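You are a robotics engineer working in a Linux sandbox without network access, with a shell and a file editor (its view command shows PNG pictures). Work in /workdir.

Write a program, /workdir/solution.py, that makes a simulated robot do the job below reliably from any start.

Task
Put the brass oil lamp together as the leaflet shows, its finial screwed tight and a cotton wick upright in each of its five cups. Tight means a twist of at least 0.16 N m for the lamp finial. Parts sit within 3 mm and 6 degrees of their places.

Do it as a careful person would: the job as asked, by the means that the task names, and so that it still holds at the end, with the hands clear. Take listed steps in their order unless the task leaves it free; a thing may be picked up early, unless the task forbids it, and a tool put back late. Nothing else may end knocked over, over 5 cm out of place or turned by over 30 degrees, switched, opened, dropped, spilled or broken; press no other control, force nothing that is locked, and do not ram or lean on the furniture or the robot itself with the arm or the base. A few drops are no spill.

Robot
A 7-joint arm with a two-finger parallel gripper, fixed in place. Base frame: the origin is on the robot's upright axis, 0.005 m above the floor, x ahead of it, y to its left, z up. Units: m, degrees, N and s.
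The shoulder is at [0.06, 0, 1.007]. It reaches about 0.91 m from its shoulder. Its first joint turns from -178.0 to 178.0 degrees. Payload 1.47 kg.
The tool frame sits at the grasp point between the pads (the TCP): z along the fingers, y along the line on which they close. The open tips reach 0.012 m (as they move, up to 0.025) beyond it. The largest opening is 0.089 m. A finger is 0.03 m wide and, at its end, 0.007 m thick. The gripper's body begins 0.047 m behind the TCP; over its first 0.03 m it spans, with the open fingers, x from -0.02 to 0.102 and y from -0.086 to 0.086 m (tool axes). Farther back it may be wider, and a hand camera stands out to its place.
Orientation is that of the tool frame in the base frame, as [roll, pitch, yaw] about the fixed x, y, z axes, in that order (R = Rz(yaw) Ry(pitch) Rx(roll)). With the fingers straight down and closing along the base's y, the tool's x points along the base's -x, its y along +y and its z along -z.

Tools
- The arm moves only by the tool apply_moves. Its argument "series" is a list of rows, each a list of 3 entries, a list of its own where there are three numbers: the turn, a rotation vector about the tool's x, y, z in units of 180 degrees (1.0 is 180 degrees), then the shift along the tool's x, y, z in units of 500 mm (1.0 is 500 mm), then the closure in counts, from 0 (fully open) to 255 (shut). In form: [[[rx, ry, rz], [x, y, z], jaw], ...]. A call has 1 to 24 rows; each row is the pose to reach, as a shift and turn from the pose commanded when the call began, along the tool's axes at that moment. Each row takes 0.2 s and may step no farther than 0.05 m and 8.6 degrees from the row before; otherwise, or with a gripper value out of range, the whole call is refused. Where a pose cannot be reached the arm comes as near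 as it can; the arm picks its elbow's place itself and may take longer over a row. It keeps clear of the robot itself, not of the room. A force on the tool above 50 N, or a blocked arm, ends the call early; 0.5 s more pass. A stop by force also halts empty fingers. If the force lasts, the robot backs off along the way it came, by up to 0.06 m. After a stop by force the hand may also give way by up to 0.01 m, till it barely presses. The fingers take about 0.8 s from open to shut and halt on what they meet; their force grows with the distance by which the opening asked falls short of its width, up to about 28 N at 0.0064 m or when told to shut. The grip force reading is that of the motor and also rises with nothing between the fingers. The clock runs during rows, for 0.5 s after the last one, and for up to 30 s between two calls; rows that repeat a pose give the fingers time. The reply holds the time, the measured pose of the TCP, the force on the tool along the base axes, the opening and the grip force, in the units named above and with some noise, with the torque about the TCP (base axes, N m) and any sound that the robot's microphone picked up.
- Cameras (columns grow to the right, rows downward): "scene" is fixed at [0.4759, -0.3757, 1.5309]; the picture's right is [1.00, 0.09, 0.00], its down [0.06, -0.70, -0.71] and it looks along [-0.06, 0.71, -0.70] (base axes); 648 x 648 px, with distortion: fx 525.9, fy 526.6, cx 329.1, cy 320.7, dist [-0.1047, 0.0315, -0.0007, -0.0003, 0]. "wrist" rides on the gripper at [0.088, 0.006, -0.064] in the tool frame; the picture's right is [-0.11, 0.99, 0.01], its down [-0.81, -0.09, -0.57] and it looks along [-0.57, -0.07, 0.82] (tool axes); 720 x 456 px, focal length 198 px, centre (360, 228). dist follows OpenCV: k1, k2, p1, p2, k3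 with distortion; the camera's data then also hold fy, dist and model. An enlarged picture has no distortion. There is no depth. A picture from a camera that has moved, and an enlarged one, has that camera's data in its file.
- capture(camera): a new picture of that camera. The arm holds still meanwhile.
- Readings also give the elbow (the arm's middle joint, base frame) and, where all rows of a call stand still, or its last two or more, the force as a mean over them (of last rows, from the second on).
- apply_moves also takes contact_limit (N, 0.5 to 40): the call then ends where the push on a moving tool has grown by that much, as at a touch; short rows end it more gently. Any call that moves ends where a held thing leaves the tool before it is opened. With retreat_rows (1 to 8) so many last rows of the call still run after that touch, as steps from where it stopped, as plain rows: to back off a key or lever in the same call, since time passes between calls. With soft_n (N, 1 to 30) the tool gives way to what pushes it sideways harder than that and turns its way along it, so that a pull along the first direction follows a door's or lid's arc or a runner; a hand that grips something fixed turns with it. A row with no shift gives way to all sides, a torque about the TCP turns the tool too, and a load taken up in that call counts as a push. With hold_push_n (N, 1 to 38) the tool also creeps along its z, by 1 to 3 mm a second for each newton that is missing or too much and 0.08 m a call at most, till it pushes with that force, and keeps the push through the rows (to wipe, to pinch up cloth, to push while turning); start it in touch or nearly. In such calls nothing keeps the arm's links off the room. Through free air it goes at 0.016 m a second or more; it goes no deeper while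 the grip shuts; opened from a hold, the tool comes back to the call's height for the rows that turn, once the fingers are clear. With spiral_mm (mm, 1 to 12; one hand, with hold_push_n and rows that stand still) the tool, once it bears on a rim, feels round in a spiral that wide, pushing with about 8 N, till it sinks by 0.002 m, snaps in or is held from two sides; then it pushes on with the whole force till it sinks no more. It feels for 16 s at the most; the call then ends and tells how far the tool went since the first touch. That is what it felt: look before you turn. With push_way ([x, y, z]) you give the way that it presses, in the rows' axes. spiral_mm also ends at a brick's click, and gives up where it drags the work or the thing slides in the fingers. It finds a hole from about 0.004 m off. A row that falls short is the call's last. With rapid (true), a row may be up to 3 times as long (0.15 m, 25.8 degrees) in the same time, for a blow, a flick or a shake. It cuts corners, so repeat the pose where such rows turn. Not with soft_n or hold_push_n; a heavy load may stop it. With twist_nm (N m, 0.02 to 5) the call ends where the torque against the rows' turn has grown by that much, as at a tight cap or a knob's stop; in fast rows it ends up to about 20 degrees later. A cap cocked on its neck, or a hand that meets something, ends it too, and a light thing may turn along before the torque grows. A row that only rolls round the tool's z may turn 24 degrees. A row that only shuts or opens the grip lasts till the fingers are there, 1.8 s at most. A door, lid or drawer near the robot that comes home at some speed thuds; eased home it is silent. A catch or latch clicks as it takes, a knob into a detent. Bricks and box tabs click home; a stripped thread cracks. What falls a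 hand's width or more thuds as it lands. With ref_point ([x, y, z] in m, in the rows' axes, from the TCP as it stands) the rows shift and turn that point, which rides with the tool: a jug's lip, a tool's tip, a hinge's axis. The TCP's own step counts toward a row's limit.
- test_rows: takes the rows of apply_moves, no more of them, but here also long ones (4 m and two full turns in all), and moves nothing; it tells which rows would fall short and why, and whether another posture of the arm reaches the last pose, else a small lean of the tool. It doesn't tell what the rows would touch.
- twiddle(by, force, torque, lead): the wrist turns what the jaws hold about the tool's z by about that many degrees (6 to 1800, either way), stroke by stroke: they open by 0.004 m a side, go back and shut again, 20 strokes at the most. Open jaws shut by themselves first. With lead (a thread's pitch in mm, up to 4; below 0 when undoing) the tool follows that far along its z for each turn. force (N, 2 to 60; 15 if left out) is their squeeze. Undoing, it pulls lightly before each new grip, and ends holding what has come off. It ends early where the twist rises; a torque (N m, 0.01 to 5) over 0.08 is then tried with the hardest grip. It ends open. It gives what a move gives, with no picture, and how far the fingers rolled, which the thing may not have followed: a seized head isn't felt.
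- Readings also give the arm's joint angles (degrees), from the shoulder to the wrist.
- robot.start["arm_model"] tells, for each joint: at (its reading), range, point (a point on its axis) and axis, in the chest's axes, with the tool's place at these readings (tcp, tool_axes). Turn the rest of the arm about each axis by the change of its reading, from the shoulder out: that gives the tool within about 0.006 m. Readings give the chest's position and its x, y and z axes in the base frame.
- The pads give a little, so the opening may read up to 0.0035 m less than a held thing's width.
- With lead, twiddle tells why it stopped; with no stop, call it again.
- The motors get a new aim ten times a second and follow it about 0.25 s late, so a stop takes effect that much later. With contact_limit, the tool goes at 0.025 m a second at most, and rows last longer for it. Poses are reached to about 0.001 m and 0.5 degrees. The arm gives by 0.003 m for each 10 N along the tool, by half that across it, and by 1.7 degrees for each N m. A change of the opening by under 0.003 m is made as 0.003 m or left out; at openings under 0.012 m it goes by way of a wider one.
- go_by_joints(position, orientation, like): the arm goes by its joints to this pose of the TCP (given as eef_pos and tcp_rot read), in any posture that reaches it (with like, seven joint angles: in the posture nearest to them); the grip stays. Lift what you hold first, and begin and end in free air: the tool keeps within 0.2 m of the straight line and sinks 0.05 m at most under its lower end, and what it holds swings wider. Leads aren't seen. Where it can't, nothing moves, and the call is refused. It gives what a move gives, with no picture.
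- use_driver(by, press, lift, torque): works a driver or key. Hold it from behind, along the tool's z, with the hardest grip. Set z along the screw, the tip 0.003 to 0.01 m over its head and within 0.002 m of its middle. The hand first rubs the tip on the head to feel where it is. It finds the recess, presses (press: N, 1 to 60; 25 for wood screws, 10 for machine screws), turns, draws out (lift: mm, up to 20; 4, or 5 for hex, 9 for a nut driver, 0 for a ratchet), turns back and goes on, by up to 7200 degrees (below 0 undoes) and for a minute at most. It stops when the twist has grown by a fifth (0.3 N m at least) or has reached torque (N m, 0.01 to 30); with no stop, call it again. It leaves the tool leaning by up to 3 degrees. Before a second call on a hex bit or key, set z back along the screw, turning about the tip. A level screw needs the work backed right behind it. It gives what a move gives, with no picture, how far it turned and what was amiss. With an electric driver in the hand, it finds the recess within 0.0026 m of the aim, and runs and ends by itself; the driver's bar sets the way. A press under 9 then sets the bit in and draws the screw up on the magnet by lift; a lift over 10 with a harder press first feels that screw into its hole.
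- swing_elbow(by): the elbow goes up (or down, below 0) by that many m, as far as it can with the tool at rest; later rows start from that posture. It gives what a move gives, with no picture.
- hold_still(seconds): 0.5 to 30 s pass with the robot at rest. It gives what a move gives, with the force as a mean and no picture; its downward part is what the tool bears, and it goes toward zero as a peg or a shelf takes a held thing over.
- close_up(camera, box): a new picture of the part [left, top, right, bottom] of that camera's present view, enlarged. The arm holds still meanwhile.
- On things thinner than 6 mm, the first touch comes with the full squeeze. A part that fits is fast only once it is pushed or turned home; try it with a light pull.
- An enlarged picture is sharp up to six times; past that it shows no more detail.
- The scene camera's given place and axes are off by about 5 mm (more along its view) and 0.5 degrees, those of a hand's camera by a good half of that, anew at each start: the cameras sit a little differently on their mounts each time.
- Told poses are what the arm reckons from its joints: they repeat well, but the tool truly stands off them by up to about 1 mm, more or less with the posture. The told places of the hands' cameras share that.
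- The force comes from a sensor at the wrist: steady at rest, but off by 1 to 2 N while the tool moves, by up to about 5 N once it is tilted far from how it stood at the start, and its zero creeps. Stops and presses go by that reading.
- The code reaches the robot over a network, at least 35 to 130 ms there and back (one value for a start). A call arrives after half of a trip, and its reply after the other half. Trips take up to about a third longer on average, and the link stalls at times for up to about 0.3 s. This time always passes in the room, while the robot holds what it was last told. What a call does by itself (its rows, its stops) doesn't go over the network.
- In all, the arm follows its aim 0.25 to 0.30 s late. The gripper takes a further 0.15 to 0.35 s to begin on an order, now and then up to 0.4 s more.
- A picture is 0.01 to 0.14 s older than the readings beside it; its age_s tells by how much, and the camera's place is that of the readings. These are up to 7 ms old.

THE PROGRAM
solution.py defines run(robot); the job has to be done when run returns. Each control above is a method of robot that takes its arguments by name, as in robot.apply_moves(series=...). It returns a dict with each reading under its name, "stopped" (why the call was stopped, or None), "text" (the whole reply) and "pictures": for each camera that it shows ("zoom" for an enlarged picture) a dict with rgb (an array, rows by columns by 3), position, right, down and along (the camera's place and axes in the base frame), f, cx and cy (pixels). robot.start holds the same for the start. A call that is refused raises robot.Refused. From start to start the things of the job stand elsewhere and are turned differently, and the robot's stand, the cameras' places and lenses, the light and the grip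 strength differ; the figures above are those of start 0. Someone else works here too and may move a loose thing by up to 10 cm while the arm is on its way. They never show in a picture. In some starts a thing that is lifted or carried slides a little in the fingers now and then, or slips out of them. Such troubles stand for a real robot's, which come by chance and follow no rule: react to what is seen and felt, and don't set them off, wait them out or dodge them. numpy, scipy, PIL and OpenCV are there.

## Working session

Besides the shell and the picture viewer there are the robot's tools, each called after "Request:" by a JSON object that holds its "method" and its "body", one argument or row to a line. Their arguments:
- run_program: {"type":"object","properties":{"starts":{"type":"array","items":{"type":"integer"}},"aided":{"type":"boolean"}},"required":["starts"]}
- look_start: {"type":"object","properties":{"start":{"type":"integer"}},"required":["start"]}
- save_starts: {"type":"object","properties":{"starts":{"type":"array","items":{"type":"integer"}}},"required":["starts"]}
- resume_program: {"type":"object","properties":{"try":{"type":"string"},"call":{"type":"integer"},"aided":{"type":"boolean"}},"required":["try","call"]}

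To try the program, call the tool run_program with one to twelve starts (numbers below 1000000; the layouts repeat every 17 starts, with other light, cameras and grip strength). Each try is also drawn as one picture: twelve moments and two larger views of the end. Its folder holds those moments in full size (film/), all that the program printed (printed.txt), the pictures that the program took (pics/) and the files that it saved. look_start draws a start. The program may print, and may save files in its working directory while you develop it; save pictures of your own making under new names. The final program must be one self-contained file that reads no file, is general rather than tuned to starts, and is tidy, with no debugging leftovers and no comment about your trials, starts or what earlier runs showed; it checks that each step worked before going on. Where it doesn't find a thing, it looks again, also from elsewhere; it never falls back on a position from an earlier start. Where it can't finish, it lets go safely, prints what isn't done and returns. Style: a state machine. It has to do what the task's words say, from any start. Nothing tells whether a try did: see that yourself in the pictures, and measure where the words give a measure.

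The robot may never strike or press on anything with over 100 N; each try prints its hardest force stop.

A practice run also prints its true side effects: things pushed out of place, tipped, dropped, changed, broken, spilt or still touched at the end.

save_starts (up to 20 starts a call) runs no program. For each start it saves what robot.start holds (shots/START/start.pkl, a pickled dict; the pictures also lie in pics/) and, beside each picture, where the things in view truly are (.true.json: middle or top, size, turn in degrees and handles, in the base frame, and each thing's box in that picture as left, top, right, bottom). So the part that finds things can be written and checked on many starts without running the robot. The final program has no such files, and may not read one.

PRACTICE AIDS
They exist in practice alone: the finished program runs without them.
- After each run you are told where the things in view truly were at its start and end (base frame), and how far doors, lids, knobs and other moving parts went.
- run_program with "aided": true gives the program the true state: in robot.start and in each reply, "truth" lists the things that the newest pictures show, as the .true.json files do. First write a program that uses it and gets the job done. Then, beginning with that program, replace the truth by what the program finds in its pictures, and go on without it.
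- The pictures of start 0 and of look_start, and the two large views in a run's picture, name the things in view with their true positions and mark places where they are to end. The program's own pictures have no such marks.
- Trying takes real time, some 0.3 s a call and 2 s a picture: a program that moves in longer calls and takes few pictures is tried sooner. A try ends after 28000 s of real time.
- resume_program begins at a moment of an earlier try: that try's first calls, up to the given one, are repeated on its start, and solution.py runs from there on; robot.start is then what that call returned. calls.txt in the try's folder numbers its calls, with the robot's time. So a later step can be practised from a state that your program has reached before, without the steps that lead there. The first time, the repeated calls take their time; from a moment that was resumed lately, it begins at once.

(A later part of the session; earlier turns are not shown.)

```bash
cd /workdir; cat src/a_head.py src/b_shapes.py
```

```text
"""Assembles the brass oil lamp: stem parts, oil dish, finial and five wicks.

Every part is a body of revolution, so its pose is measured by fitting its outline to the
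edges in enlarged pictures of the hand camera. Grips are chosen by testing a model of the
hand against all that was seen. A state machine (class Job) takes the parts one by one.
Lengths are in metres and angles in radians unless a name or comment says otherwise.
"""
import copy
import itertools
from collections import Counter
from contextlib import suppress
from dataclasses import dataclass, field, replace
from functools import cached_property, lru_cache

import cv2
import numpy as np
from scipy import ndimage
from scipy.linalg import block_diag
from scipy.optimize import linear_sum_assignment
from scipy.spatial import ConvexHull, KDTree
from scipy.spatial.transform import Rotation

MM = 0.001
DEG = np.pi / 180
UP = np.array([0.0, 0.0, 1.0])
LEVEL = np.array([1.0, 1.0, 0.0])


# ---------------------------------------------------------------- geometry

def norm(v):
    return np.linalg.norm(v, axis=-1)


def dot(a, b):
    return (a * b).sum(-1)


def unit(v):
    v = np.asarray(v, float)
    return v / np.maximum(norm(v), 1e-12)[..., None]


def turn(rotation_vector):
    return cv2.Rodrigues(np.asarray(rotation_vector, float))[0]


def turn_vector(matrix):
    return Rotation.from_matrix(matrix).as_rotvec()


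def angle_between(a, b):
    return float(np.arccos(np.clip(unit(a) @ unit(b), -1, 1)))


def heading(azimuth):
    return np.array([np.cos(azimuth), np.sin(azimuth), 0.0])


def swing(a, b):
    """The shortest rotation that takes direction a to direction b."""
    pivot = np.cross(a, b)
    if norm(pivot) < 1e-9:
        pivot = np.cross(a, np.roll(a, 1) + [0.3, 0.5, 0.0])
    return turn(unit(pivot) * angle_between(a, b))


def spread(counts):
    """For so many samples on each element: the element's index and the share along it."""
    index = np.repeat(np.arange(len(counts)), counts)
    return index, (np.arange(len(index)) - (np.cumsum(counts) - counts)[index] + 0.5) / counts[index]


def ring(centre, radius):
    return np.array([centre + radius * heading(azimuth) for azimuth in np.arange(0, 360, 30) * DEG])


def tool_axes(azimuth, lean):
    """Fingers down, camera toward azimuth; a positive lean then raises the camera."""
    x = heading(azimuth)
    return np.column_stack([x, np.cross(-UP, x), -UP]) @ turn([0, lean, 0])


@dataclass(frozen=True, eq=False)
class Pose:
    p: np.ndarray
    R: np.ndarray = field(default_factory=lambda: np.eye(3))

    def __matmul__(self, other):
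        return Pose(self.p + self.R @ other.p, self.R @ other.R)

    def inverse(self):
        return Pose(-self.R.T @ self.p, self.R.T)

    def out(self, points):
        return np.asarray(points) @ self.R.T + self.p

    def into(self, points):
        return (np.asarray(points) - self.p) @ self.R

    def shifted(self, shift):
        return Pose(self.p + shift, self.R)

    def turned(self, matrix, about):
        return Pose(about + matrix @ (self.p - about), matrix @ self.R)

    def at_height(self, z):
        return Pose(np.array([self.p[0], self.p[1], z]), self.R)

    def toward(self, other, share):
        return Pose(self.p + share * (other.p - self.p),
                    self.R @ turn(share * turn_vector(self.R.T @ other.R)))


# ---------------------------------------------------------------- shapes of the parts and the hand

class Lathe:
    """A body of revolution; its profile is a counter-clockwise list of (radius, height) in mm."""

    def __init__(self, profile, offset=(0, 0, 0)):
        self.offset = np.array(offset, float) * MM
        self.corner = np.array(profile, float) * MM
        step = np.roll(self.corner, -1, 0) - self.corner
        self.length = norm(step)
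        self.along = unit(step)
        self.normal = self.along[:, ::-1] * [1, -1]
        before = np.roll(self.along, 1, 0)
        self.bend = np.arctan2(before[:, 0] * self.along[:, 1] - before[:, 1] * self.along[:, 0],
                               (before * self.along).sum(1))

    def placed(self, offset):
        lathe = copy.copy(self)
        lathe.offset = offset
        return lathe

    def _spun(self, profile_points, angles):
        r, z = profile_points.T
        return np.column_stack([r * np.cos(angles), r * np.sin(angles), z])

    def edges(self, eye, spacing):
        """Points, tangents and outward normals of the rims and flanks that could show from eye."""
        eye = eye - self.offset
        reach, bearing = np.hypot(eye[0], eye[1]), np.arctan2(eye[1], eye[0])
        swell = self.normal[:, 0] * reach
        level = self.normal[:, 1] * eye[2] - (self.normal * self.corner).sum(1)

        radii = self.corner[:, 0]
        i, share = spread(np.maximum(2 * np.pi * radii / spacing, np.minimum(radii * 8 / MM, 28)).astype(int))
        angle = 2 * np.pi * share
        after = swell[i] * np.cos(angle) + level[i]
        before = swell[i - 1] * np.cos(angle) + level[i - 1]
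        keep = (((after * before < 0) & (self.bend[i] > 0))
                | ((after > 0) & (before > 0) & (abs(self.bend[i]) > 38 * DEG)))
        i, angle, after, before = i[keep], angle[keep] + bearing, after[keep], before[keep]
        blend = unit(self.normal[i] * abs(before)[:, None] + self.normal[i - 1] * abs(after)[:, None])
        rims = (self._spun(self.corner[i], angle),
                np.column_stack([-np.sin(angle), np.cos(angle), 0 * angle]), self._spun(blend, angle))

        grazed = (swell > abs(level)) * np.round(self.length / spacing).astype(int)
        i, share = spread(grazed)
        angle = np.arccos(-level[i] / swell[i])
        on_flank = self.corner[i] + self.along[i] * (share * self.length[i])[:, None]
        flanks = [tuple(self._spun(v, bearing + side * angle) for v in (on_flank, self.along[i], self.normal[i]))
                  for side in (1, -1)]
        points, tangents, normals = (np.vstack(v) for v in zip(rims, *flanks))
        return points + self.offset, tangents, normals

    def crossings(self, points, rays):
        """Whether each ray meets the body ahead of its point, and whether behind it."""
        p, d = (points - self.offset)[:, :, None], rays[:, :, None]
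        nr, nz = self.normal.T
        dd = d[:, 0] ** 2 + d[:, 1] ** 2
        pd = p[:, 0] * d[:, 0] + p[:, 1] * d[:, 1]
        pp = p[:, 0] ** 2 + p[:, 1] ** 2
        k, m = (self.normal * self.corner).sum(1) - nz * p[:, 2], nz * d[:, 2]
        square = nr ** 2 * (pd ** 2 - dd * pp) + 2 * pd * k * m + dd * k ** 2 + pp * m ** 2
        root = nr * np.sqrt(np.maximum(square, 0))
        ahead = behind = False
        for side in (1, -1):
            t = (side * root - nr ** 2 * pd - k * m) / (nr ** 2 * dd - m ** 2 + 1e-15)
            r = np.sqrt(np.maximum(pp + 2 * pd * t + dd * t * t, 0)) - self.corner[:, 0]
            z = p[:, 2] + t * d[:, 2] - self.corner[:, 1]
            run = r * self.along[:, 0] + z * self.along[:, 1]
            hit = (run >= 0) & (run <= self.length) & (abs(r * nr + z * nz) < 1e-6)
            ahead, behind = ahead | (hit & (t > 0)).any(1), behind | (hit & (t < 0)).any(1)
        return ahead, behind

    def cloud(self, spacing):
        i, share = spread(np.floor(self.length / spacing).astype(int))
        rings = np.vstack([self.corner, self.corner[i] + self.along[i] * (share * self.length[i])[:, None]])
        i, share = spread(np.ceil(2 * np.pi * rings[:, 0] / spacing).astype(int))
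        return self._spun(rings[i], 2 * np.pi * share) + self.offset


@dataclass(eq=False)
class Shape:
    """A kind of part at its nominal size, standing on the origin."""
    name: str
    lathes: list
    bands: tuple = ()          # where the pads may take it: (lowest, highest, diameter) in mm
    tilts: tuple = (0,)        # degrees from upright at which it is likely to rest
    odd_tilts: tuple = tuple(range(18, 181, 18))
    lying: float = 90          # its tilt when it lies on its side
    reversible: bool = False   # alike at both ends
    roughness: float = 0.3 * MM
    pale: bool = False

    @cached_property
    def cloud(self):
        return np.vstack([lathe.cloud(3 * MM) for lathe in self.lathes])

    @cached_property
    def height(self):
        return self.cloud[:, 2].max()

    @cached_property
    def silhouette(self):
        """Heights, closely spaced, and the greatest radius of the main body at each."""
        heights = np.arange(0.25 * MM, self.height, 0.5 * MM)
        (r0, z0), (r1, z1) = self.lathes[0].corner.T, np.roll(self.lathes[0].corner, 1, 0).T
        share = (heights[:, None] - z0) / (z1 - z0 + 1e-12)
        return np.array([heights, np.where((share >= 0) & (share <= 1), r0 + share * (r1 - r0), 0).max(1)])

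    @cached_property
    def radius(self):
        return norm(self.cloud[:, :2]).max()

    @cached_property
    def extent(self):
        return norm(self.cloud - UP * self.height / 2).max()


def bored(outside):
    height = outside[-1][1]
    return Lathe([(4.5, 0.8), (5.3, 0), *outside, (5.3, height), (4.5, height - 0.8)])


SEAT_HEIGHT = 30.5 * MM        # top of the foot's dome
TRAY_FLOOR = 5 * MM
CUP_CIRCLE = 56.8 * MM
CUP_FLOOR = 13 * MM
CUP_RIM = 19.5 * MM
CUP_PLACES = np.array([CUP_CIRCLE * heading(k * 72 * DEG) for k in range(5)])

FOOT = Shape("foot", [Lathe([(0, 0), (74, 0), (86.1, 13), (82.7, 15), (72.2, 5), (54, 5), (51, 14.5), (40, 24),
                             (28, 30.5), (3.9, 30.5), (3.9, 225.5), (3, 228), (0, 228)])])
BELL = Shape("bell", [bored([(28, 0), (28, 9), (22, 14), (15, 24), (13, 34)])], ((0, 9, 56),), lying=121)
WIDE = Shape("wide collar", [bored([(15, 0), (26, 3), (26, 12), (15, 15)])], ((3, 12, 52),), reversible=True)
VASE = Shape("vase", [bored([(14, 0), (20, 7.5), (21.8, 16.6), (19.4, 26.8), (12, 42), (11, 55)])],
             ((43, 55, 23), (13, 20, 43.2)), lying=105)
NARROW = Shape("narrow collar", [bored([(12, 0), (18, 3), (18, 12), (12, 15)])], ((3, 12, 36),), reversible=True)
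NECK = Shape("neck", [bored([(14, 0), (14, 4), (9.4, 9), (9.4, 21), (14, 26), (14, 30)])],
             ((0, 30, 28),), reversible=True)
DISH = Shape("oil dish",
             [bored([(22, 0), (38, 6), (47.1, 18.4), (44.8, 20), (36, 10), (16.8, 5), (10, 9.5), (10, 36)])]
             + [Lathe([(0, 8), (9, 8), (13.1, 12), (13.1, 19.5), (10.1, 19.5), (9.7, 13), (0, 13)], place / MM)
                for place in CUP_PLACES], ((16, 36, 20),), odd_tilts=(15,))
FINIAL = Shape("finial", [Lathe([(0, 14), (4.2, 14), (4.2, 0.8), (5, 0), (10.8, 0), (10.8, 4.2), (14.2, 7.9),
                                 (14.05, 19), (6.7, 23.8), (9.9, 30.5), (9.3, 34.3), (3.7, 43), (0.8, 52), (0, 52)])],
               ((8, 19, 28.5),), (0, 85, 105), (20, 40, 55, 70, 125))
WICK = Shape("wick", [Lathe([(0, 0), (6.2, 0), (7.6, 3.2), (8, 7.4), (7.5, 13.2), (3, 18.2), (1.7, 23), (0.9, 29),
                             (0, 29)])], ((3, 13.2, 15.5),), (0, 100), (), 97, roughness=0.55 * MM, pale=True)
STEM = (BELL, WIDE, VASE, NARROW, NECK)


@dataclass(frozen=True, eq=False)
class Thing:
    shape: Shape
    pose: Pose
    scale: float
    support: float = 0.0       # share of its outline that the pictures confirmed

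    @property
    def axis(self):
        return self.pose.R[:, 2]

    @property
    def height(self):
        return self.shape.height * self.scale

    @property
    def extent(self):
        return self.shape.extent * self.scale

    @property
    def radius(self):
        return self.shape.radius * self.scale

    @property
    def roughness(self):
        return self.shape.roughness

    @property
    def pale(self):
        return self.shape.pale

    @property
    def middle(self):
        return self.pose.p + self.axis * self.height / 2

    @property
    def top(self):
        return self.pose.p + self.axis * self.height

    @property
    def tilt(self):
        return angle_between(self.axis, UP)

    @property
    def standing(self):
        return np.sin(self.tilt) < DEG

    @cached_property
    def cloud(self):
        return self.pose.out(self.shape.cloud * self.scale)

    def at(self, pose):
        return replace(self, pose=pose)

    def flipped(self):
        return self.at(self.pose.turned(turn(self.pose.R[:, 0] * np.pi), self.middle))

    def resting(self, place, tilt=0.0, azimuth=0.0):
        """The same thing with its middle over place and its lowest point at the height of place."""
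        posed = self.at(Pose(place, turn(UP * azimuth) @ turn([0, tilt, 0])))
        shift = place - [*posed.middle[:2], posed.cloud[:, 2].min()]
        return self.at(posed.pose.shifted(shift))

    def crossings(self, points, rays):
        points, rays = self.pose.into(points) / self.scale, rays @ self.pose.R
        return np.any([lathe.crossings(points, rays) for lathe in self.shape.lathes], 0)

    def edges(self, eye, spacing):
        """Its edges in sight from eye: points, outward directions across the line of sight,
        and which of the points lie on the silhouette."""
        local_eye = self.pose.into(eye) / self.scale
        points, tangents, normals = (np.vstack(v) for v in zip(
            *(lathe.edges(local_eye, spacing) for lathe in self.shape.lathes)))
        points, normals = self.pose.out(points * self.scale), normals @ self.pose.R.T
        rays = unit(eye - points)
        across = unit(np.cross(tangents @ self.pose.R.T, rays))
        across *= np.where((across * normals).sum(1) < 0, -1, 1)[:, None]
        hidden, backed = self.crossings(points + 0.1 * MM * normals, rays)
        return points[~hidden], across[~hidden], ~backed[~hidden]

    def swelling(self, points, across):
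        """How far edge points move across as it grows."""
        return dot(points - self.middle, across)[:, None]

    def grown(self, growth):
        return replace(self, pose=self.pose.shifted(-self.axis * self.height / 2 * growth[0]),
                       scale=self.scale * (1 + growth[0]))


@dataclass(frozen=True, eq=False)
class Slab:
    """A flat rectangle: the top of a board, or the leaflet. It is fitted to pictures like a Thing."""
    pose: Pose
    half: np.ndarray
    ruling: tuple = ()         # printed lines as (x, y, x, y), in shares of half
    pale: bool = False
    support: float = 0.0
    roughness = 1.2 * MM
    RIM = ((-1, -1, 1, -1), (1, -1, 1, 1), (1, 1, -1, 1), (-1, 1, -1, -1))

    @property
    def middle(self):
        return self.pose.p

    @property
    def radius(self):
        return norm(self.half)

    def points(self, shares):
        return self.pose.p + (np.asarray(shares) * self.half) @ self.pose.R[:, :2].T

    @property
    def corners(self):
        return self.points(np.array(self.RIM)[:, :2])

    @cached_property
    def cloud(self):
        grid = np.meshgrid(*(np.linspace(-1, 1, int(h / (2 * MM)) + 2) for h in self.half))
        return self.points(np.dstack(grid).reshape(-1, 2))

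    def at(self, pose):
        return replace(self, pose=pose)

    def inset(self, points):
        return (self.half - abs(self.pose.into(points)[..., :2])).min(-1)

    def crossings(self, points, rays):
        run = -self.pose.into(points)[:, 2] / (rays @ self.pose.R[:, 2] + 1e-12)
        hit = self.inset(points + run[:, None] * rays) > 0
        return hit & (run > 0), hit & (run < 0)

    def edges(self, eye, spacing):
        ends = self.points(np.reshape(self.RIM + self.ruling, (-1, 2, 2)))
        lines = ends[:, 1] - ends[:, 0]
        i, share = spread((norm(lines) / spacing).astype(int))
        points = ends[i, 0] + share[:, None] * lines[i]
        return points, unit(np.cross(lines[i], eye - points)), i < len(self.RIM)

    def swelling(self, points, across):
        return (self.pose.into(points) * (across @ self.pose.R))[:, :2]

    def grown(self, growth):
        return replace(self, half=self.half * (1 + growth))


FULL_OPENING = 0.0888
PAD_HALF_WIDTH = 15.5 * MM


def fingertip(opening):
    """How far the fingertips reach beyond the TCP; the fingers swing on 55 mm links."""
    return np.sqrt(0.055 ** 2 - (opening / 2 - 0.0089) ** 2) - 0.030


class Hand:
    """The hand at a given opening, as boxes in the tool frame; the two pads come first."""

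    def __init__(self, opening):
        gap, tip = opening / 2 / MM, fingertip(opening) / MM
        finger = [((-15.5, gap, tip - 41), (15.5, gap + 7, tip)),
                  ((-9, gap + 6, tip - 41), (9, gap + 15, tip - 7)),
                  ((-15, gap, tip - 62), (15, gap + 26, tip - 37)),
                  ((-8, gap + 15, -88), (8, max(gap + 43, 62), tip - 55))]
        spans = [np.array(span) * [1, side, 1] for span in finger for side in (1, -1)]
        spans += [np.array(span) for span in (((-24, -58, -85), (30, 58, -47)),
                                              ((-38, -58, -250), (38, 58, -85)),
                                              ((-57, -24, -121), (-30, 24, -82)))]
        self.boxes = [(Pose(span.mean(0) * MM), abs(span[1] - span[0]) / 2 * MM) for span in spans]
        slant = turn([0, -33 * DEG, 0])
        self.boxes += [(Pose(np.array([58, 0, -107]) * MM, slant), np.array([30, 8, 6]) * MM),
                       (Pose(np.array([92.5, 0, -82]) * MM, slant), np.array([14, 16, 14]) * MM)]

    @staticmethod
    def _skin(boxes, spacing):
        clouds = []
        for pose, half in boxes:
            grid = np.stack(np.meshgrid(*(np.linspace(-1, 1, int(2 * h / spacing) + 2) for h in half)), -1)
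            clouds.append(pose.out(grid[abs(grid).max(-1) == 1] * half))
        return np.vstack(clouds)

    @cached_property
    def fingers(self):
        return np.vstack([self._skin(self.boxes[:4], 8 * MM), self._skin(self.boxes[4:6], 12 * MM)])

    @cached_property
    def body(self):
        return np.vstack([self._skin(self.boxes[9:10], 24 * MM), self._skin(self.boxes[6:9] + self.boxes[10:], 15 * MM)])

    def hides(self, points, eye):
        """Which points (tool frame) the fingers or the body hide from eye."""
        hidden = np.zeros(len(points), bool)
        for pose, half in self.boxes[:9]:
            start, ray = pose.into(eye), points - eye + 1e-12
            a, b = (-half - start) / ray, (half - start) / ray
            enter, leave = np.minimum(a, b).max(1), np.maximum(a, b).min(1)
            hidden |= (enter < leave) & (enter < 1) & (leave > 0)
        return hidden
```

```bash
cd /workdir; cat src/c_view.py src/d_fit.py src/e_arm.py
```

```text
# ---------------------------------------------------------------- pictures

@dataclass(frozen=True, eq=False)
class View:
    """A picture with its camera; tool, opening and held (in the tool frame) are set for the hand camera only."""
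    rgb: np.ndarray
    pose: Pose
    focal: np.ndarray
    centre: np.ndarray
    tool: Pose = None
    opening: float = FULL_OPENING
    held: Thing = None
    valid: np.ndarray = None
    white: float = 0.03        # the redness of white paper in this light
    WAYS = 8                   # directions into which edges are sorted

    @staticmethod
    def of(picture):
        axes = np.column_stack([picture[k] for k in ("right", "down", "along")])
        pose = Pose(np.array(picture["position"], float), Rotation.from_matrix(axes).as_matrix())
        view = View(np.asarray(picture["rgb"], np.uint8), pose,
                    np.array([picture["f"], picture.get("fy") or picture["f"]], float),
                    np.array([picture["cx"], picture["cy"]], float) - 0.5)
        if picture.get("dist") is None:
            return view
        return replace(view, rgb=cv2.undistort(view.rgb, view.lens_matrix, np.array(picture["dist"], float)))

    @property
    def size(self):
        return np.array(self.rgb.shape[1::-1])

    @property
    def lens_matrix(self):
        return np.array([[self.focal[0], 0, self.centre[0]], [0, self.focal[1], self.centre[1]], [0, 0, 1]])

    def project(self, points):
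        local = self.pose.into(points)
        return local[..., :2] / np.maximum(local[..., 2:], 1e-4) * self.focal + self.centre

    def rays(self, pixels):
        flat = (np.asarray(pixels, float) - self.centre) / self.focal
        return unit(np.concatenate([flat, np.ones_like(flat[..., :1])], -1)) @ self.pose.R.T

    def on_level(self, pixels, z):
        rays = self.rays(pixels)
        return self.pose.p + rays * (z - self.pose.p[2]) / np.minimum(rays[..., 2:], -1e-3)

    def shows(self, points):
        pixels = self.project(points)
        inside = ((pixels > 2) & (pixels < self.size - 3)).all(1)
        if self.valid is not None:
            inside &= sample(self.valid, pixels[None])[0] > 254
        if self.tool is not None:
            inside &= ~Hand(self.opening).hides(self.tool.into(points), self.tool.into(self.pose.p))
        if self.held is not None:
            inside &= ~self.held.at(self.tool @ self.held.pose).crossings(points, unit(self.pose.p - points))[0]
        return inside

    def from_tool(self):
        """The same view in the tool frame, for measuring what the hand holds."""
        return replace(self, pose=self.tool.inverse() @ self.pose, tool=Pose(np.zeros(3)), held=None)

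    def cropped(self, middle, half):
        """The part of the picture within so many pixels of middle. Large pictures are worked on part by part."""
        low, high = np.clip([middle - half, middle + half], [[0], [16]], [self.size - 16, self.size]).astype(int)
        window = np.s_[low[1]:high[1], low[0]:high[0]]
        return replace(self, rgb=self.rgb[window], centre=self.centre - low,
                       valid=None if self.valid is None else self.valid[window])

    def around(self, point, radius):
        return self.cropped(self.project(point), radius * self.focal / self.pose.into(point)[2])

    def halved(self):
        return replace(self, rgb=cv2.pyrDown(self.rgb), focal=self.focal / 2, centre=self.centre / 2,
                       valid=None if self.valid is None else cv2.pyrDown(self.valid))

    @cached_property
    def gradients(self):
        """Slopes of brightness and of two colour contrasts along columns and rows, in units of their noise."""
        light = cv2.GaussianBlur((self.rgb / np.float32(255)) ** 1.7, (0, 0), 1.0)
        level = cv2.GaussianBlur(light, (0, 0), 5.0) + 0.07
        mix = np.float32([[1 / 3, 1 / 3, 1 / 3], [0.5, 0.5, -1], [1, -1, 0]])
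        gx, gy = (cv2.transform(cv2.Sobel(light, cv2.CV_32F, *order, scale=1 / 8) / level, mix)
                  for order in ((1, 0), (0, 1)))
        gx, gy = gx - shading(gx), gy - shading(gy)
        slopes = np.hypot(gx, gy)
        slopes = slopes[self.valid > 0] if self.valid is not None and self.valid.any() else slopes.reshape(-1, 3)
        noise = np.median(slopes[::3], 0) + np.float32(0.0012)
        return gx / noise, gy / noise

    @property
    def redness(self):
        red, _, blue = cv2.split(cv2.blur(self.rgb, (3, 3)).astype(np.float32))
        return (red - blue) / (red + blue + 8)

    def redness_of(self, thing):
        return float(np.median(sample(self.redness, self.project(thing.cloud[::9])[None])))

    @cached_property
    def warmth(self):
        """From 0 where the picture is pale like cotton or paper to 1 where it is like brass or wood."""
        glare = np.maximum(cv2.blur(self.rgb[..., 0].astype(np.float32), (3, 3)) - 210, 0)
        return np.clip((self.redness - self.white - 0.11 + 0.003 * glare) / 0.1, 0, 1)

    @cached_property
    def _edge_maps(self):
        maps = []
        for way in np.arange(self.WAYS, dtype=np.float32) * np.float32(np.pi / self.WAYS):
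            strength, share = edge_evidence(*self.gradients, np.cos(way), np.sin(way))
            beside = np.round(1.2 * np.array([np.sin(way), np.cos(way)])).astype(int)
            crest = strength >= np.maximum(np.roll(strength, beside, (0, 1)), np.roll(strength, -beside, (0, 1)))
            maps.append((255 * share * crest).astype(np.uint8))
        return {-1: np.dstack(maps)}

    def edge_maps(self, tolerance):
        """For each pixel and direction, how clear an edge there is within so many pixels (0 to 255)."""
        if tolerance not in self._edge_maps:
            near, far = (cv2.dilate(self._edge_maps[-1], disc(2 * k + 1)) for k in ((tolerance + 1) // 2, tolerance + 1))
            self._edge_maps[tolerance] = np.pad((near // 2 + far // 2)[1:-1, 1:-1], ((1, 1), (1, 1), (0, 0)))
        return self._edge_maps[tolerance]

    def cells(self, points, shifts):
        """The flat index of the pixel on which each point falls after each shift."""
        x, y, z = (np.add.outer(shift, point, dtype=np.float32) for shift, point in zip(
            self.lens_matrix @ self.pose.R.T @ shifts.T, self.lens_matrix @ self.pose.into(points).T))
        z = np.maximum(z, 1e-3)
        column, row = (np.clip(v / z + 0.5, 0, int(size) - 1).astype(np.int32) for v, size in zip((x, y), self.size))
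        return row * int(self.size[0]) + column


def stitched(tiles, camera, size):
    """One picture of that size for the camera, from overlapping ones that were taken at its place."""
    size = tuple(int(side) for side in size)
    rgb, valid, gains = np.zeros(size[::-1] + (3,), np.float32), np.zeros(size[::-1], np.uint8), []
    for tile in tiles:
        warp = camera.lens_matrix @ camera.pose.R.T @ tile.pose.R @ np.linalg.inv(tile.lens_matrix)
        covered = cv2.warpPerspective(np.full(tile.rgb.shape[:2], 255, np.uint8), warp, size) == 255
        part = cv2.warpPerspective(cv2.GaussianBlur(tile.rgb.astype(np.float32), (0, 0), 0.6), warp, size)
        shared = covered & (valid > 0)
        gains.append(np.median((rgb[shared] + 1) / (part[shared] + 1), 0) if shared.any() else np.ones(3))
        rgb[covered], valid[covered] = part[covered] * gains[-1], 255
    return replace(camera, rgb=cv2.convertScaleAbs(rgb / np.percentile(gains, 75, 0)), valid=valid)


def shading(slopes):
    """The part of a picture's slopes that comes from soft shadows rather than from edges."""
    coarse = cv2.medianBlur(cv2.resize(slopes, None, fx=1 / 3, fy=1 / 3, interpolation=cv2.INTER_AREA), 5)
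    return cv2.resize(coarse, slopes.shape[1::-1])


def edge_evidence(gx, gy, nx, ny):
    """How strong an edge the slopes gx, gy show across the normal nx, ny, and the same as a share from 0 to 1."""
    strength, stray = (np.sqrt(np.einsum("...i,...i", v, v)) for v in (gx * nx + gy * ny, gy * nx - gx * ny))
    aligned = np.maximum(strength - 1.5 * stray, 0) ** 2
    return strength, aligned / (aligned + 9)


def sample(image, pixels, border=cv2.BORDER_REPLICATE):
    pixels = np.clip(pixels, -1e4, 1e4).astype(np.float32)
    if pixels.size == 0:
        return np.zeros(pixels.shape[:2] + image.shape[2:], image.dtype)
    return cv2.remap(image, pixels[..., 0], pixels[..., 1], cv2.INTER_LINEAR, borderMode=border)


def disc(diameter):
    return cv2.getStructuringElement(cv2.MORPH_ELLIPSE, (diameter, diameter))


# ---------------------------------------------------------------- fitting outlines to pictures

SURE = 0.5                     # support that leaves no doubt
LIKELY = 0.36                  # support that chance does not give
FAINT = 0.2                    # support that is worth a closer look


def measure_edges(thing, view, reach, hidden_by=(), slip=0.0):
    """Outline points, their outward directions, how far out the picture's edge lies, and how sure that is."""
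    pixel = norm(thing.middle - view.pose.p) / view.focal[0]
    spacing = max(1.0 * MM, min(thing.radius / 25, 5 * pixel))
    points, across, outer = thing.edges(view.pose.p, spacing)
    shown = view.shows(points)
    for other in hidden_by:
        shown &= ~other.crossings(points, unit(view.pose.p - points))[0]
    worth = np.where(outer, 1.0, 0.5)
    points, across, worth, whole = points[shown], across[shown], worth[shown], worth.sum(keepdims=True)
    step = 0.7 * pixel
    count = int(1.8 * reach / step) + 3
    offsets = np.arange(-count, count + 1) * step
    pixels = view.project(points[:, None] + slip + across[:, None] * offsets[:, None])
    normals = unit(pixels[:, -1] - pixels[:, 0]).T[..., None, None]
    strength, share = edge_evidence(*(sample(g, pixels) for g in view.gradients), *normals)
    left, middle, right = strength[:, :-2], strength[:, 1:-1], strength[:, 2:]
    peaks = ((middle > left) & (middle >= right)) * share[:, 1:-1]
    rank = peaks * middle ** 0.3 * np.exp(-0.5 * (offsets[1:-1] / reach) ** 2)
    best = np.arange(len(points)), rank.argmax(1)
    curve = np.minimum(left[best] - 2 * middle[best] + right[best], -1e-6)
    found = offsets[1:-1][best[1]] + step * np.clip(0.5 * (left[best] - right[best]) / curve, -1, 1)
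    return points, across, found, peaks[best], worth, whole


def robust_step(jacobian, found, weight, reach, leeway, drift):
    """The change of the unknowns that best explains the found offsets, outliers aside."""
    step = np.zeros(len(leeway))
    for _ in range(5):
        trust = weight / (1 + ((found - jacobian @ step) / (0.4 * reach)) ** 2) ** 2 / (1.5 * MM) ** 2
        step = np.linalg.solve((jacobian.T * trust) @ jacobian + np.diag(leeway ** -2.0),
                               jacobian.T @ (trust * found) - drift / leeway ** 2)
    return step


def pose_jacobian(thing, points, across):
    return np.hstack([across, np.cross(points - thing.middle, across), thing.swelling(points, across)])


def stepped(thing, step):
    return thing.at(thing.pose.turned(turn(step[3:6]), thing.middle).shifted(step[:3])).grown(step[6:])


def fit(thing, views, reach=2.5 * MM, shift=20 * MM, tilt=30 * DEG, size=0.0, hidden_by=(), slack=0.002, in_sight=0.0):
    """Moves a thing onto its edges. shift, tilt and size say how far it may plausibly be off, slack by
    what angle the views may disagree, and in_sight what share of it has to show for full support."""
    drift, finest, slips = 0.0, thing.roughness, np.zeros((len(views), 3))
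    slack = np.repeat([slack * norm(thing.middle - view.pose.p) * (len(views) > 1) for view in views], 3)
    for reach in np.geomspace(reach, 2 * finest, 5).tolist() + [2 * finest]:
        edges = [measure_edges(thing, view, reach, hidden_by, slip) for view, slip in zip(views, slips)]
        points, across, found, sure, worth, whole = (np.concatenate(v) for v in zip(*edges))
        if len(points) < 15:
            return replace(thing, support=0.0)
        jacobian = pose_jacobian(thing, points, across)
        leeway = np.full(jacobian.shape[1], size)
        leeway[:3], leeway[3:6] = shift, tilt
        jacobian = np.hstack([jacobian, block_diag(*(edge[1] for edge in edges))])
        step = robust_step(jacobian, found, sure * worth, reach, np.append(leeway, slack) + 1e-7, drift)
        thing, slips, drift = stepped(thing, step[:len(leeway)]), slips + step[len(leeway):].reshape(-1, 3), drift + step
    agreed = sure * np.exp(-0.5 * ((found - jacobian @ step) / finest) ** 2)
    return replace(thing, support=float(agreed @ worth / max(worth.sum(), in_sight * whole.sum())))


def sweep(thing, views, span, step, lifts=(0.0,), apart_from=()):
    """Shifts a thing over a level grid to where its outline and colour agree best with the pictures."""
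    ticks = np.arange(-span, span + step / 2, step)
    shifts = np.stack(np.meshgrid(ticks, ticks, lifts), -1).reshape(-1, 3)
    body, outline, warmth = thing.cloud[::len(thing.cloud) // 17], 0.0, 0.0
    for view in views:
        points, across, outer = thing.edges(view.pose.p, thing.radius / 5)
        normals = view.project(points + MM * across) - view.project(points)
        way = np.round(np.arctan2(normals[:, 1], normals[:, 0]) / np.pi * View.WAYS).astype(np.int32) % View.WAYS
        worth = np.where(outer, 1.0, 0.5).astype(np.float32)
        maps = view.edge_maps(round(0.6 * step * view.focal[0] / norm(thing.middle - view.pose.p)))
        outline += maps.ravel()[view.cells(points, shifts) * View.WAYS + way] @ worth / worth.sum() / 255 / len(views)
        warmth += view.warmth.ravel()[view.cells(body, shifts)].mean(1) / len(views)
    score = outline * np.minimum(1.3 * (1 - warmth if thing.pale else warmth), 1)
    for other in apart_from:
        score *= norm((thing.middle + shifts - other.middle)[:, :2]) > 11 * MM
    return replace(thing, pose=thing.pose.shifted(shifts[score.argmax()]), support=float(score.max()))


def likeliest(things, count=None):
    ranked = sorted(things, key=lambda thing: -thing.support)
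    return ranked[0] if count is None else ranked[:count]


def fit_mount(sightings):
    """From one upright thing, fitted apart at several viewpoints, finds its place and size together with
    the error in the hand camera's told place. sightings holds a (thing, views) pair for each viewpoint."""
    marks = []
    for seen, views in sightings:
        points, across, found, sure, worth, _ = (np.concatenate(v) for v in zip(
            *(measure_edges(seen, view, 0.8 * MM) for view in views)))
        camera = views[0].pose
        marks.append((camera, Pose(seen.pose.p, swing(UP, seen.axis)).into(points) / seen.scale,
                      camera.into(points + across * found[:, None]), across @ camera.R,
                      sure * worth * np.exp(-0.5 * (found / (0.6 * MM)) ** 2)))
    mount, arm = [3 * MM, 3 * MM, 6 * MM] + [0.3 * DEG] * 3, [0.4 * MM] * 3 + [0.05 * DEG] * 3
    leeway = np.array([0.1, 0.1, 0.1, 1e-5, 1e-5, 1e-5, 0.1] + mount + arm * len(marks))
    thing, drift = sightings[0][0].at(Pose(sightings[0][0].pose.p)), np.zeros(len(leeway))
    for _ in range(3):
        blocks = []
        for (told, on_thing, in_camera, across, weight), error in zip(marks, drift[7:13] + drift[13:].reshape(-1, 6)):
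            camera, points = told @ Pose(error[:3], turn(error[3:])), thing.pose.out(on_thing * thing.scale)
            by_camera = -np.hstack([across, np.cross(camera.into(points), across)])
            across = across @ camera.R.T
            blocks.append((np.hstack([pose_jacobian(thing, points, across), by_camera]), by_camera,
                           dot(camera.out(in_camera) - points, across), weight))
        common, own, found, weight = zip(*blocks)
        step = robust_step(np.hstack([np.vstack(common), block_diag(*own)]), np.concatenate(found),
                           np.concatenate(weight), 1.0, leeway, drift)
        thing, drift = stepped(thing, step[:7]), drift + step
    return thing, Pose(drift[7:10], turn(drift[10:13]))


# ---------------------------------------------------------------- the arm

class Setback(Exception):
    """A step did not work out; the job looks again and retries."""


class Refusal(Setback):
    """The robot turned a call down and didn't move."""


def pose_of(reading):
    return Pose(np.array(reading["eef_pos"], float),
                Rotation.from_euler("xyz", reading["tcp_rot"], degrees=True).as_matrix())


class Kinematics:
    """The arm's model, solved with the elbow kept up."""

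    def __init__(self, start):
        model, chest = start["arm_model"], np.array(start["chest position"])
        self.zero = np.radians(model["at"])
        self.points, self.axes = np.array(model["point"]) + chest, unit(model["axis"])
        self.tool = Pose(np.array(model["tcp"]) + chest, pose_of(start).R)
        tool, points = self.forward(np.zeros(7))
        self.shoulder = points[1]
        self.upper_arm, self.forearm = points[3] - points[1], points[5] - points[3]
        self.wrist = tool.into(points[5])

    def bearing(self, point):
        return np.arctan2(point[..., 1] - self.shoulder[1], point[..., 0] - self.shoulder[0])

    def reach(self, point):
        return norm((point - self.shoulder)[..., :2])

    def drawn_in(self, tool):
        """The pose, shifted level toward the shoulder as far as the arm's length makes it necessary."""
        shifts = np.outer(np.arange(0, 0.2, 0.004), -heading(self.bearing(tool.p)))
        shoulder = tool.into(self.shoulder - shifts)
        span = np.hypot(norm(shoulder[:, :2]) - abs(self.wrist[0]), shoulder[:, 2] - self.wrist[2])
        return tool.shifted(shifts[np.argmax(span < 0.98 * (norm(self.upper_arm) + norm(self.forearm)))])

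    def forward(self, joints):
        """The tool's pose and a point on each joint's axis."""
        R, shift, points = np.eye(3), np.zeros(3), []
        for point, axis, angle in zip(self.points, self.axes, joints - self.zero):
            points.append(R @ point + shift)
            R = R @ turn(axis * angle)
            shift = points[-1] - R @ point
        return Pose(shift, R) @ self.tool, np.array(points)

    def postures(self, poses, near=None):
        """For each pose of the tool: joint angles, their strain (infinite if out of reach) and points
        along wrist and forearm. It takes the most relaxed posture, or the one closest to near."""
        p = np.array([pose.p for pose in poses])[:, None]
        x, y, z = np.array([pose.R for pose in poses]).transpose(2, 0, 1)[:, :, None]
        j7 = np.radians(np.arange(-165.5, 166, 3))[:, None]
        hinge = -np.sin(j7) * x - np.cos(j7) * y
        wrist = p + self.wrist[2] * z + self.wrist[0] * (np.cos(j7) * x - np.sin(j7) * y)
        a, b, c = norm(self.upper_arm), norm(self.forearm), norm(wrist - self.shoulder)
        slope = np.arctan2(self.reach(wrist), wrist[..., 2] - self.shoulder[2])
        j1 = self.bearing(wrist)
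        j2 = slope - np.arccos(np.clip((a * a + c * c - b * b) / (2 * a * c), -1, 1))
        pitch = slope + np.arccos(np.clip((b * b + c * c - a * a) / (2 * b * c), -1, 1))
        j2, pitch = j2 - np.arctan2(*self.upper_arm[::2]), pitch - np.arctan2(*self.forearm[::2])
        along = np.dstack([np.sin(pitch) * np.cos(j1), np.sin(pitch) * np.sin(j1), np.cos(pitch)])
        level = np.dstack([-np.sin(j1), np.cos(j1), 0 * j1])
        j5 = np.arctan2(dot(np.cross(level, hinge), along), dot(level, hinge))
        j6 = np.arctan2(dot(np.cross(along, z), hinge), dot(along, z))
        joints = np.dstack([j1, j2, 0 * j1, pitch - j2, j5, j6, 0 * j1 + j7.T])
        skew = dot(along, hinge)
        solved = np.pad(skew[:, 1:] * skew[:, :-1] <= 0, ((0, 0), (0, 1)))
        strain = np.where(solved, self.strain(joints), np.inf)
        rank = strain if near is None else norm(joints - np.reshape(near, (-1, 1, 7))) + 1e-3 * strain
        best = np.arange(len(p)), rank.argmin(1)
        wrist, hinge, along = wrist[best], hinge[best], along[best]
        bracket = [wrist - 0.05 * hinge - k * 0.05 * along for k in range(3)]       # where the forearm bows out
        links = [wrist + 0.035 * hinge] + bracket + [wrist - k * 0.04 * along for k in range(7)]
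        return joints[best], strain[best], np.stack(links, 1)

    @staticmethod
    def strain(joints):
        """Grows as the wrist nears its limits or the arm is stretched out or folded up."""
        j1, j2, _, j4, j5, j6, j7 = np.moveaxis(np.degrees(joints), -1, 0)
        allowed = (abs(j1) < 165) & (abs(j2) < 105) & (j4 > 38) & (j4 < 165) & (abs(j5) < 160) & (j6 > -80) & (j6 < 160)
        wrist = (j5 / 120) ** 4 + np.exp(-(j6 / 20) ** 2) + 1.5 * (j6 < 0) + (j7 / 135) ** 6
        excess = np.maximum([(-30 - j2) / 12, (60 - j4) / 20, (j4 - 140) / 12, (j6 - 135) / 10], 0)
        return np.where(allowed, wrist + (excess ** 2).sum(0), np.inf)


class Arm:
    """Moves the robot to poses in the base frame and takes pictures."""

    def __init__(self, robot):
        self.robot, self.reading = robot, robot.start
        self.model = Kinematics(robot.start)
        self.aim, self.jaw = self.pose, 0
        self.held = None           # the thing in the fingers, in the tool frame
        self.lens = View.of(robot.start["pictures"]["wrist"])
        self.told_mount = self.pose.inverse() @ self.lens.pose
        self.mount_error = Pose(np.zeros(3))
        self.whites = {"wrist": View.white, "zoom": View.white}     # each kind of picture has its own colour cast

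    @property
    def pose(self):
        return pose_of(self.reading)

    @property
    def joints(self):
        return np.radians(self.reading["joint angles"])

    @property
    def opening(self):
        return self.reading["opening"]

    @property
    def mount(self):
        return self.told_mount @ self.mount_error

    def call(self, control, **arguments):
        try:
            reply = getattr(self.robot, control)(**arguments)
        except self.robot.Refused as refusal:
            raise Refusal(f"{control} was refused: {refusal}") from refusal
        if "eef_pos" in reply:
            self.reading = {**self.reading, **reply}
        if reply.get("stopped"):
            self.aim = self.pose
            if "left the tool" in reply["stopped"]:
                self.held = None
                raise Setback("a part slipped out of the fingers")
        return reply

    def rows(self, poses):
        steps = [self.aim.inverse() @ pose for pose in poses]
        return [[(turn_vector(step.R) / np.pi).tolist(), (step.p / 0.5).tolist(), self.jaw] for step in steps]

    def follow(self, poses, **options):
        """Runs through the poses, one a row. Returns False if a touch ended the move."""
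        for row in range(0, len(poses), 24):
            batch = poses[row:row + 24]
            reply = self.call("apply_moves", series=self.rows(batch), **options)
            if reply["stopped"]:
                return False
            if "out of reach" in reply["text"]:
                self.aim = self.pose
                raise Setback("a pose is out of reach")
            self.aim = batch[-1]
        return True

    @staticmethod
    def paced(path, speed):
        """The rows that run along a path of poses at that speed."""
        rows = np.cumsum([0] + [max(norm(b.p - a.p) / (0.2 * speed), norm(turn_vector(a.R.T @ b.R)) / (8 * DEG), 1e-6)
                                for a, b in zip(path, path[1:])])
        marks = np.interp(np.linspace(0, rows[-1], int(rows[-1]) + 2)[1:-1], rows, np.arange(len(path)))
        return [path[int(mark)].toward(path[int(mark) + 1], mark % 1) for mark in marks] + [path[-1]]

    def move(self, *path, speed=0.2):
        if not self.follow(self.paced([self.aim, *path], speed) + [path[-1]]):
            raise Setback(f"a move ended early: {self.reading['stopped']}")

    def feel(self, goal, force, speed=0.025):
        """Moves slowly toward goal; returns False if it touched something first."""
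        return self.follow(self.paced([self.aim, goal], speed), contact_limit=force)

    def swing_to(self, goal, joints):
        reply = self.call("go_by_joints", position=goal.p.tolist(), like=np.degrees(joints).tolist(),
                          orientation=Rotation.from_matrix(goal.R).as_euler("xyz", degrees=True).tolist())
        if reply["stopped"]:
            raise Setback("the arm met something")
        self.aim = goal

    def set_opening(self, opening):
        self.jaw = int(np.clip(round(255 * (1 - opening / FULL_OPENING)), 0, 255))
        self.follow([self.aim])

    def rest(self):
        """Waits for a moment; returns the mean force on the tool."""
        reply = self.call("hold_still", seconds=0.5)
        return np.array(reply.get("mean force", reply["contact_force"]))

    def hand_view(self, reply, kind):
        view = View.of(reply["pictures"][kind])
        return replace(view, pose=view.pose @ self.mount_error, tool=view.pose @ self.told_mount.inverse(),
                       opening=self.opening, held=self.held, white=self.whites[kind])

    def wide_view(self):
        return self.hand_view(self.call("capture", camera="wrist"), "wrist")

    def enlarged(self, middle, zoom):
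        half = self.lens.size / 2 / zoom
        middle = np.clip(middle, half, self.lens.size - half)
        box = np.concatenate([middle - half, middle + half]).round().astype(int).tolist()
        return self.hand_view(self.call("close_up", camera="wrist", box=box), "zoom")

    def photograph(self, points, margin, least_zoom=1.3):
        """An enlarged hand picture of the points and a margin round them, pieced together if need be."""
        lens = replace(self.lens, pose=self.pose @ self.mount)
        around = unit([step for step in itertools.product((-1, 0, 1), repeat=3) if any(step)])
        pixels = lens.project((np.reshape(points, (-1, 1, 3)) + margin * around).reshape(-1, 3))
        low, high = np.clip([pixels.min(0), pixels.max(0)], 0, lens.size)
        span = np.maximum(high - low, 1)
        counts = np.ceil(span * least_zoom / lens.size).astype(int)
        zoom = min(6, 0.95 * (counts * lens.size / span).min())
        tiles = [self.enlarged(low + span * np.add(cell, 0.5) / counts, zoom) for cell in np.ndindex(*counts)]
        if len(tiles) == 1:
            return tiles[0]
        zoom = min(zoom, 4)
        return stitched(tiles, replace(tiles[0], focal=lens.focal * zoom, centre=(lens.centre - low) * zoom), span * zoom)

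    def viewpoint(self, eye, target, azimuth=None):
        """The tool's pose that puts the camera at eye with the target clear of the fingers."""
        azimuth = self.model.bearing(eye) if azimuth is None else azimuth
        sight = target - eye
        R = tool_axes(azimuth, 17 * DEG + np.arctan2(sight @ heading(azimuth), -sight[2]))
        return Pose(eye - R @ self.mount.p, R)
```

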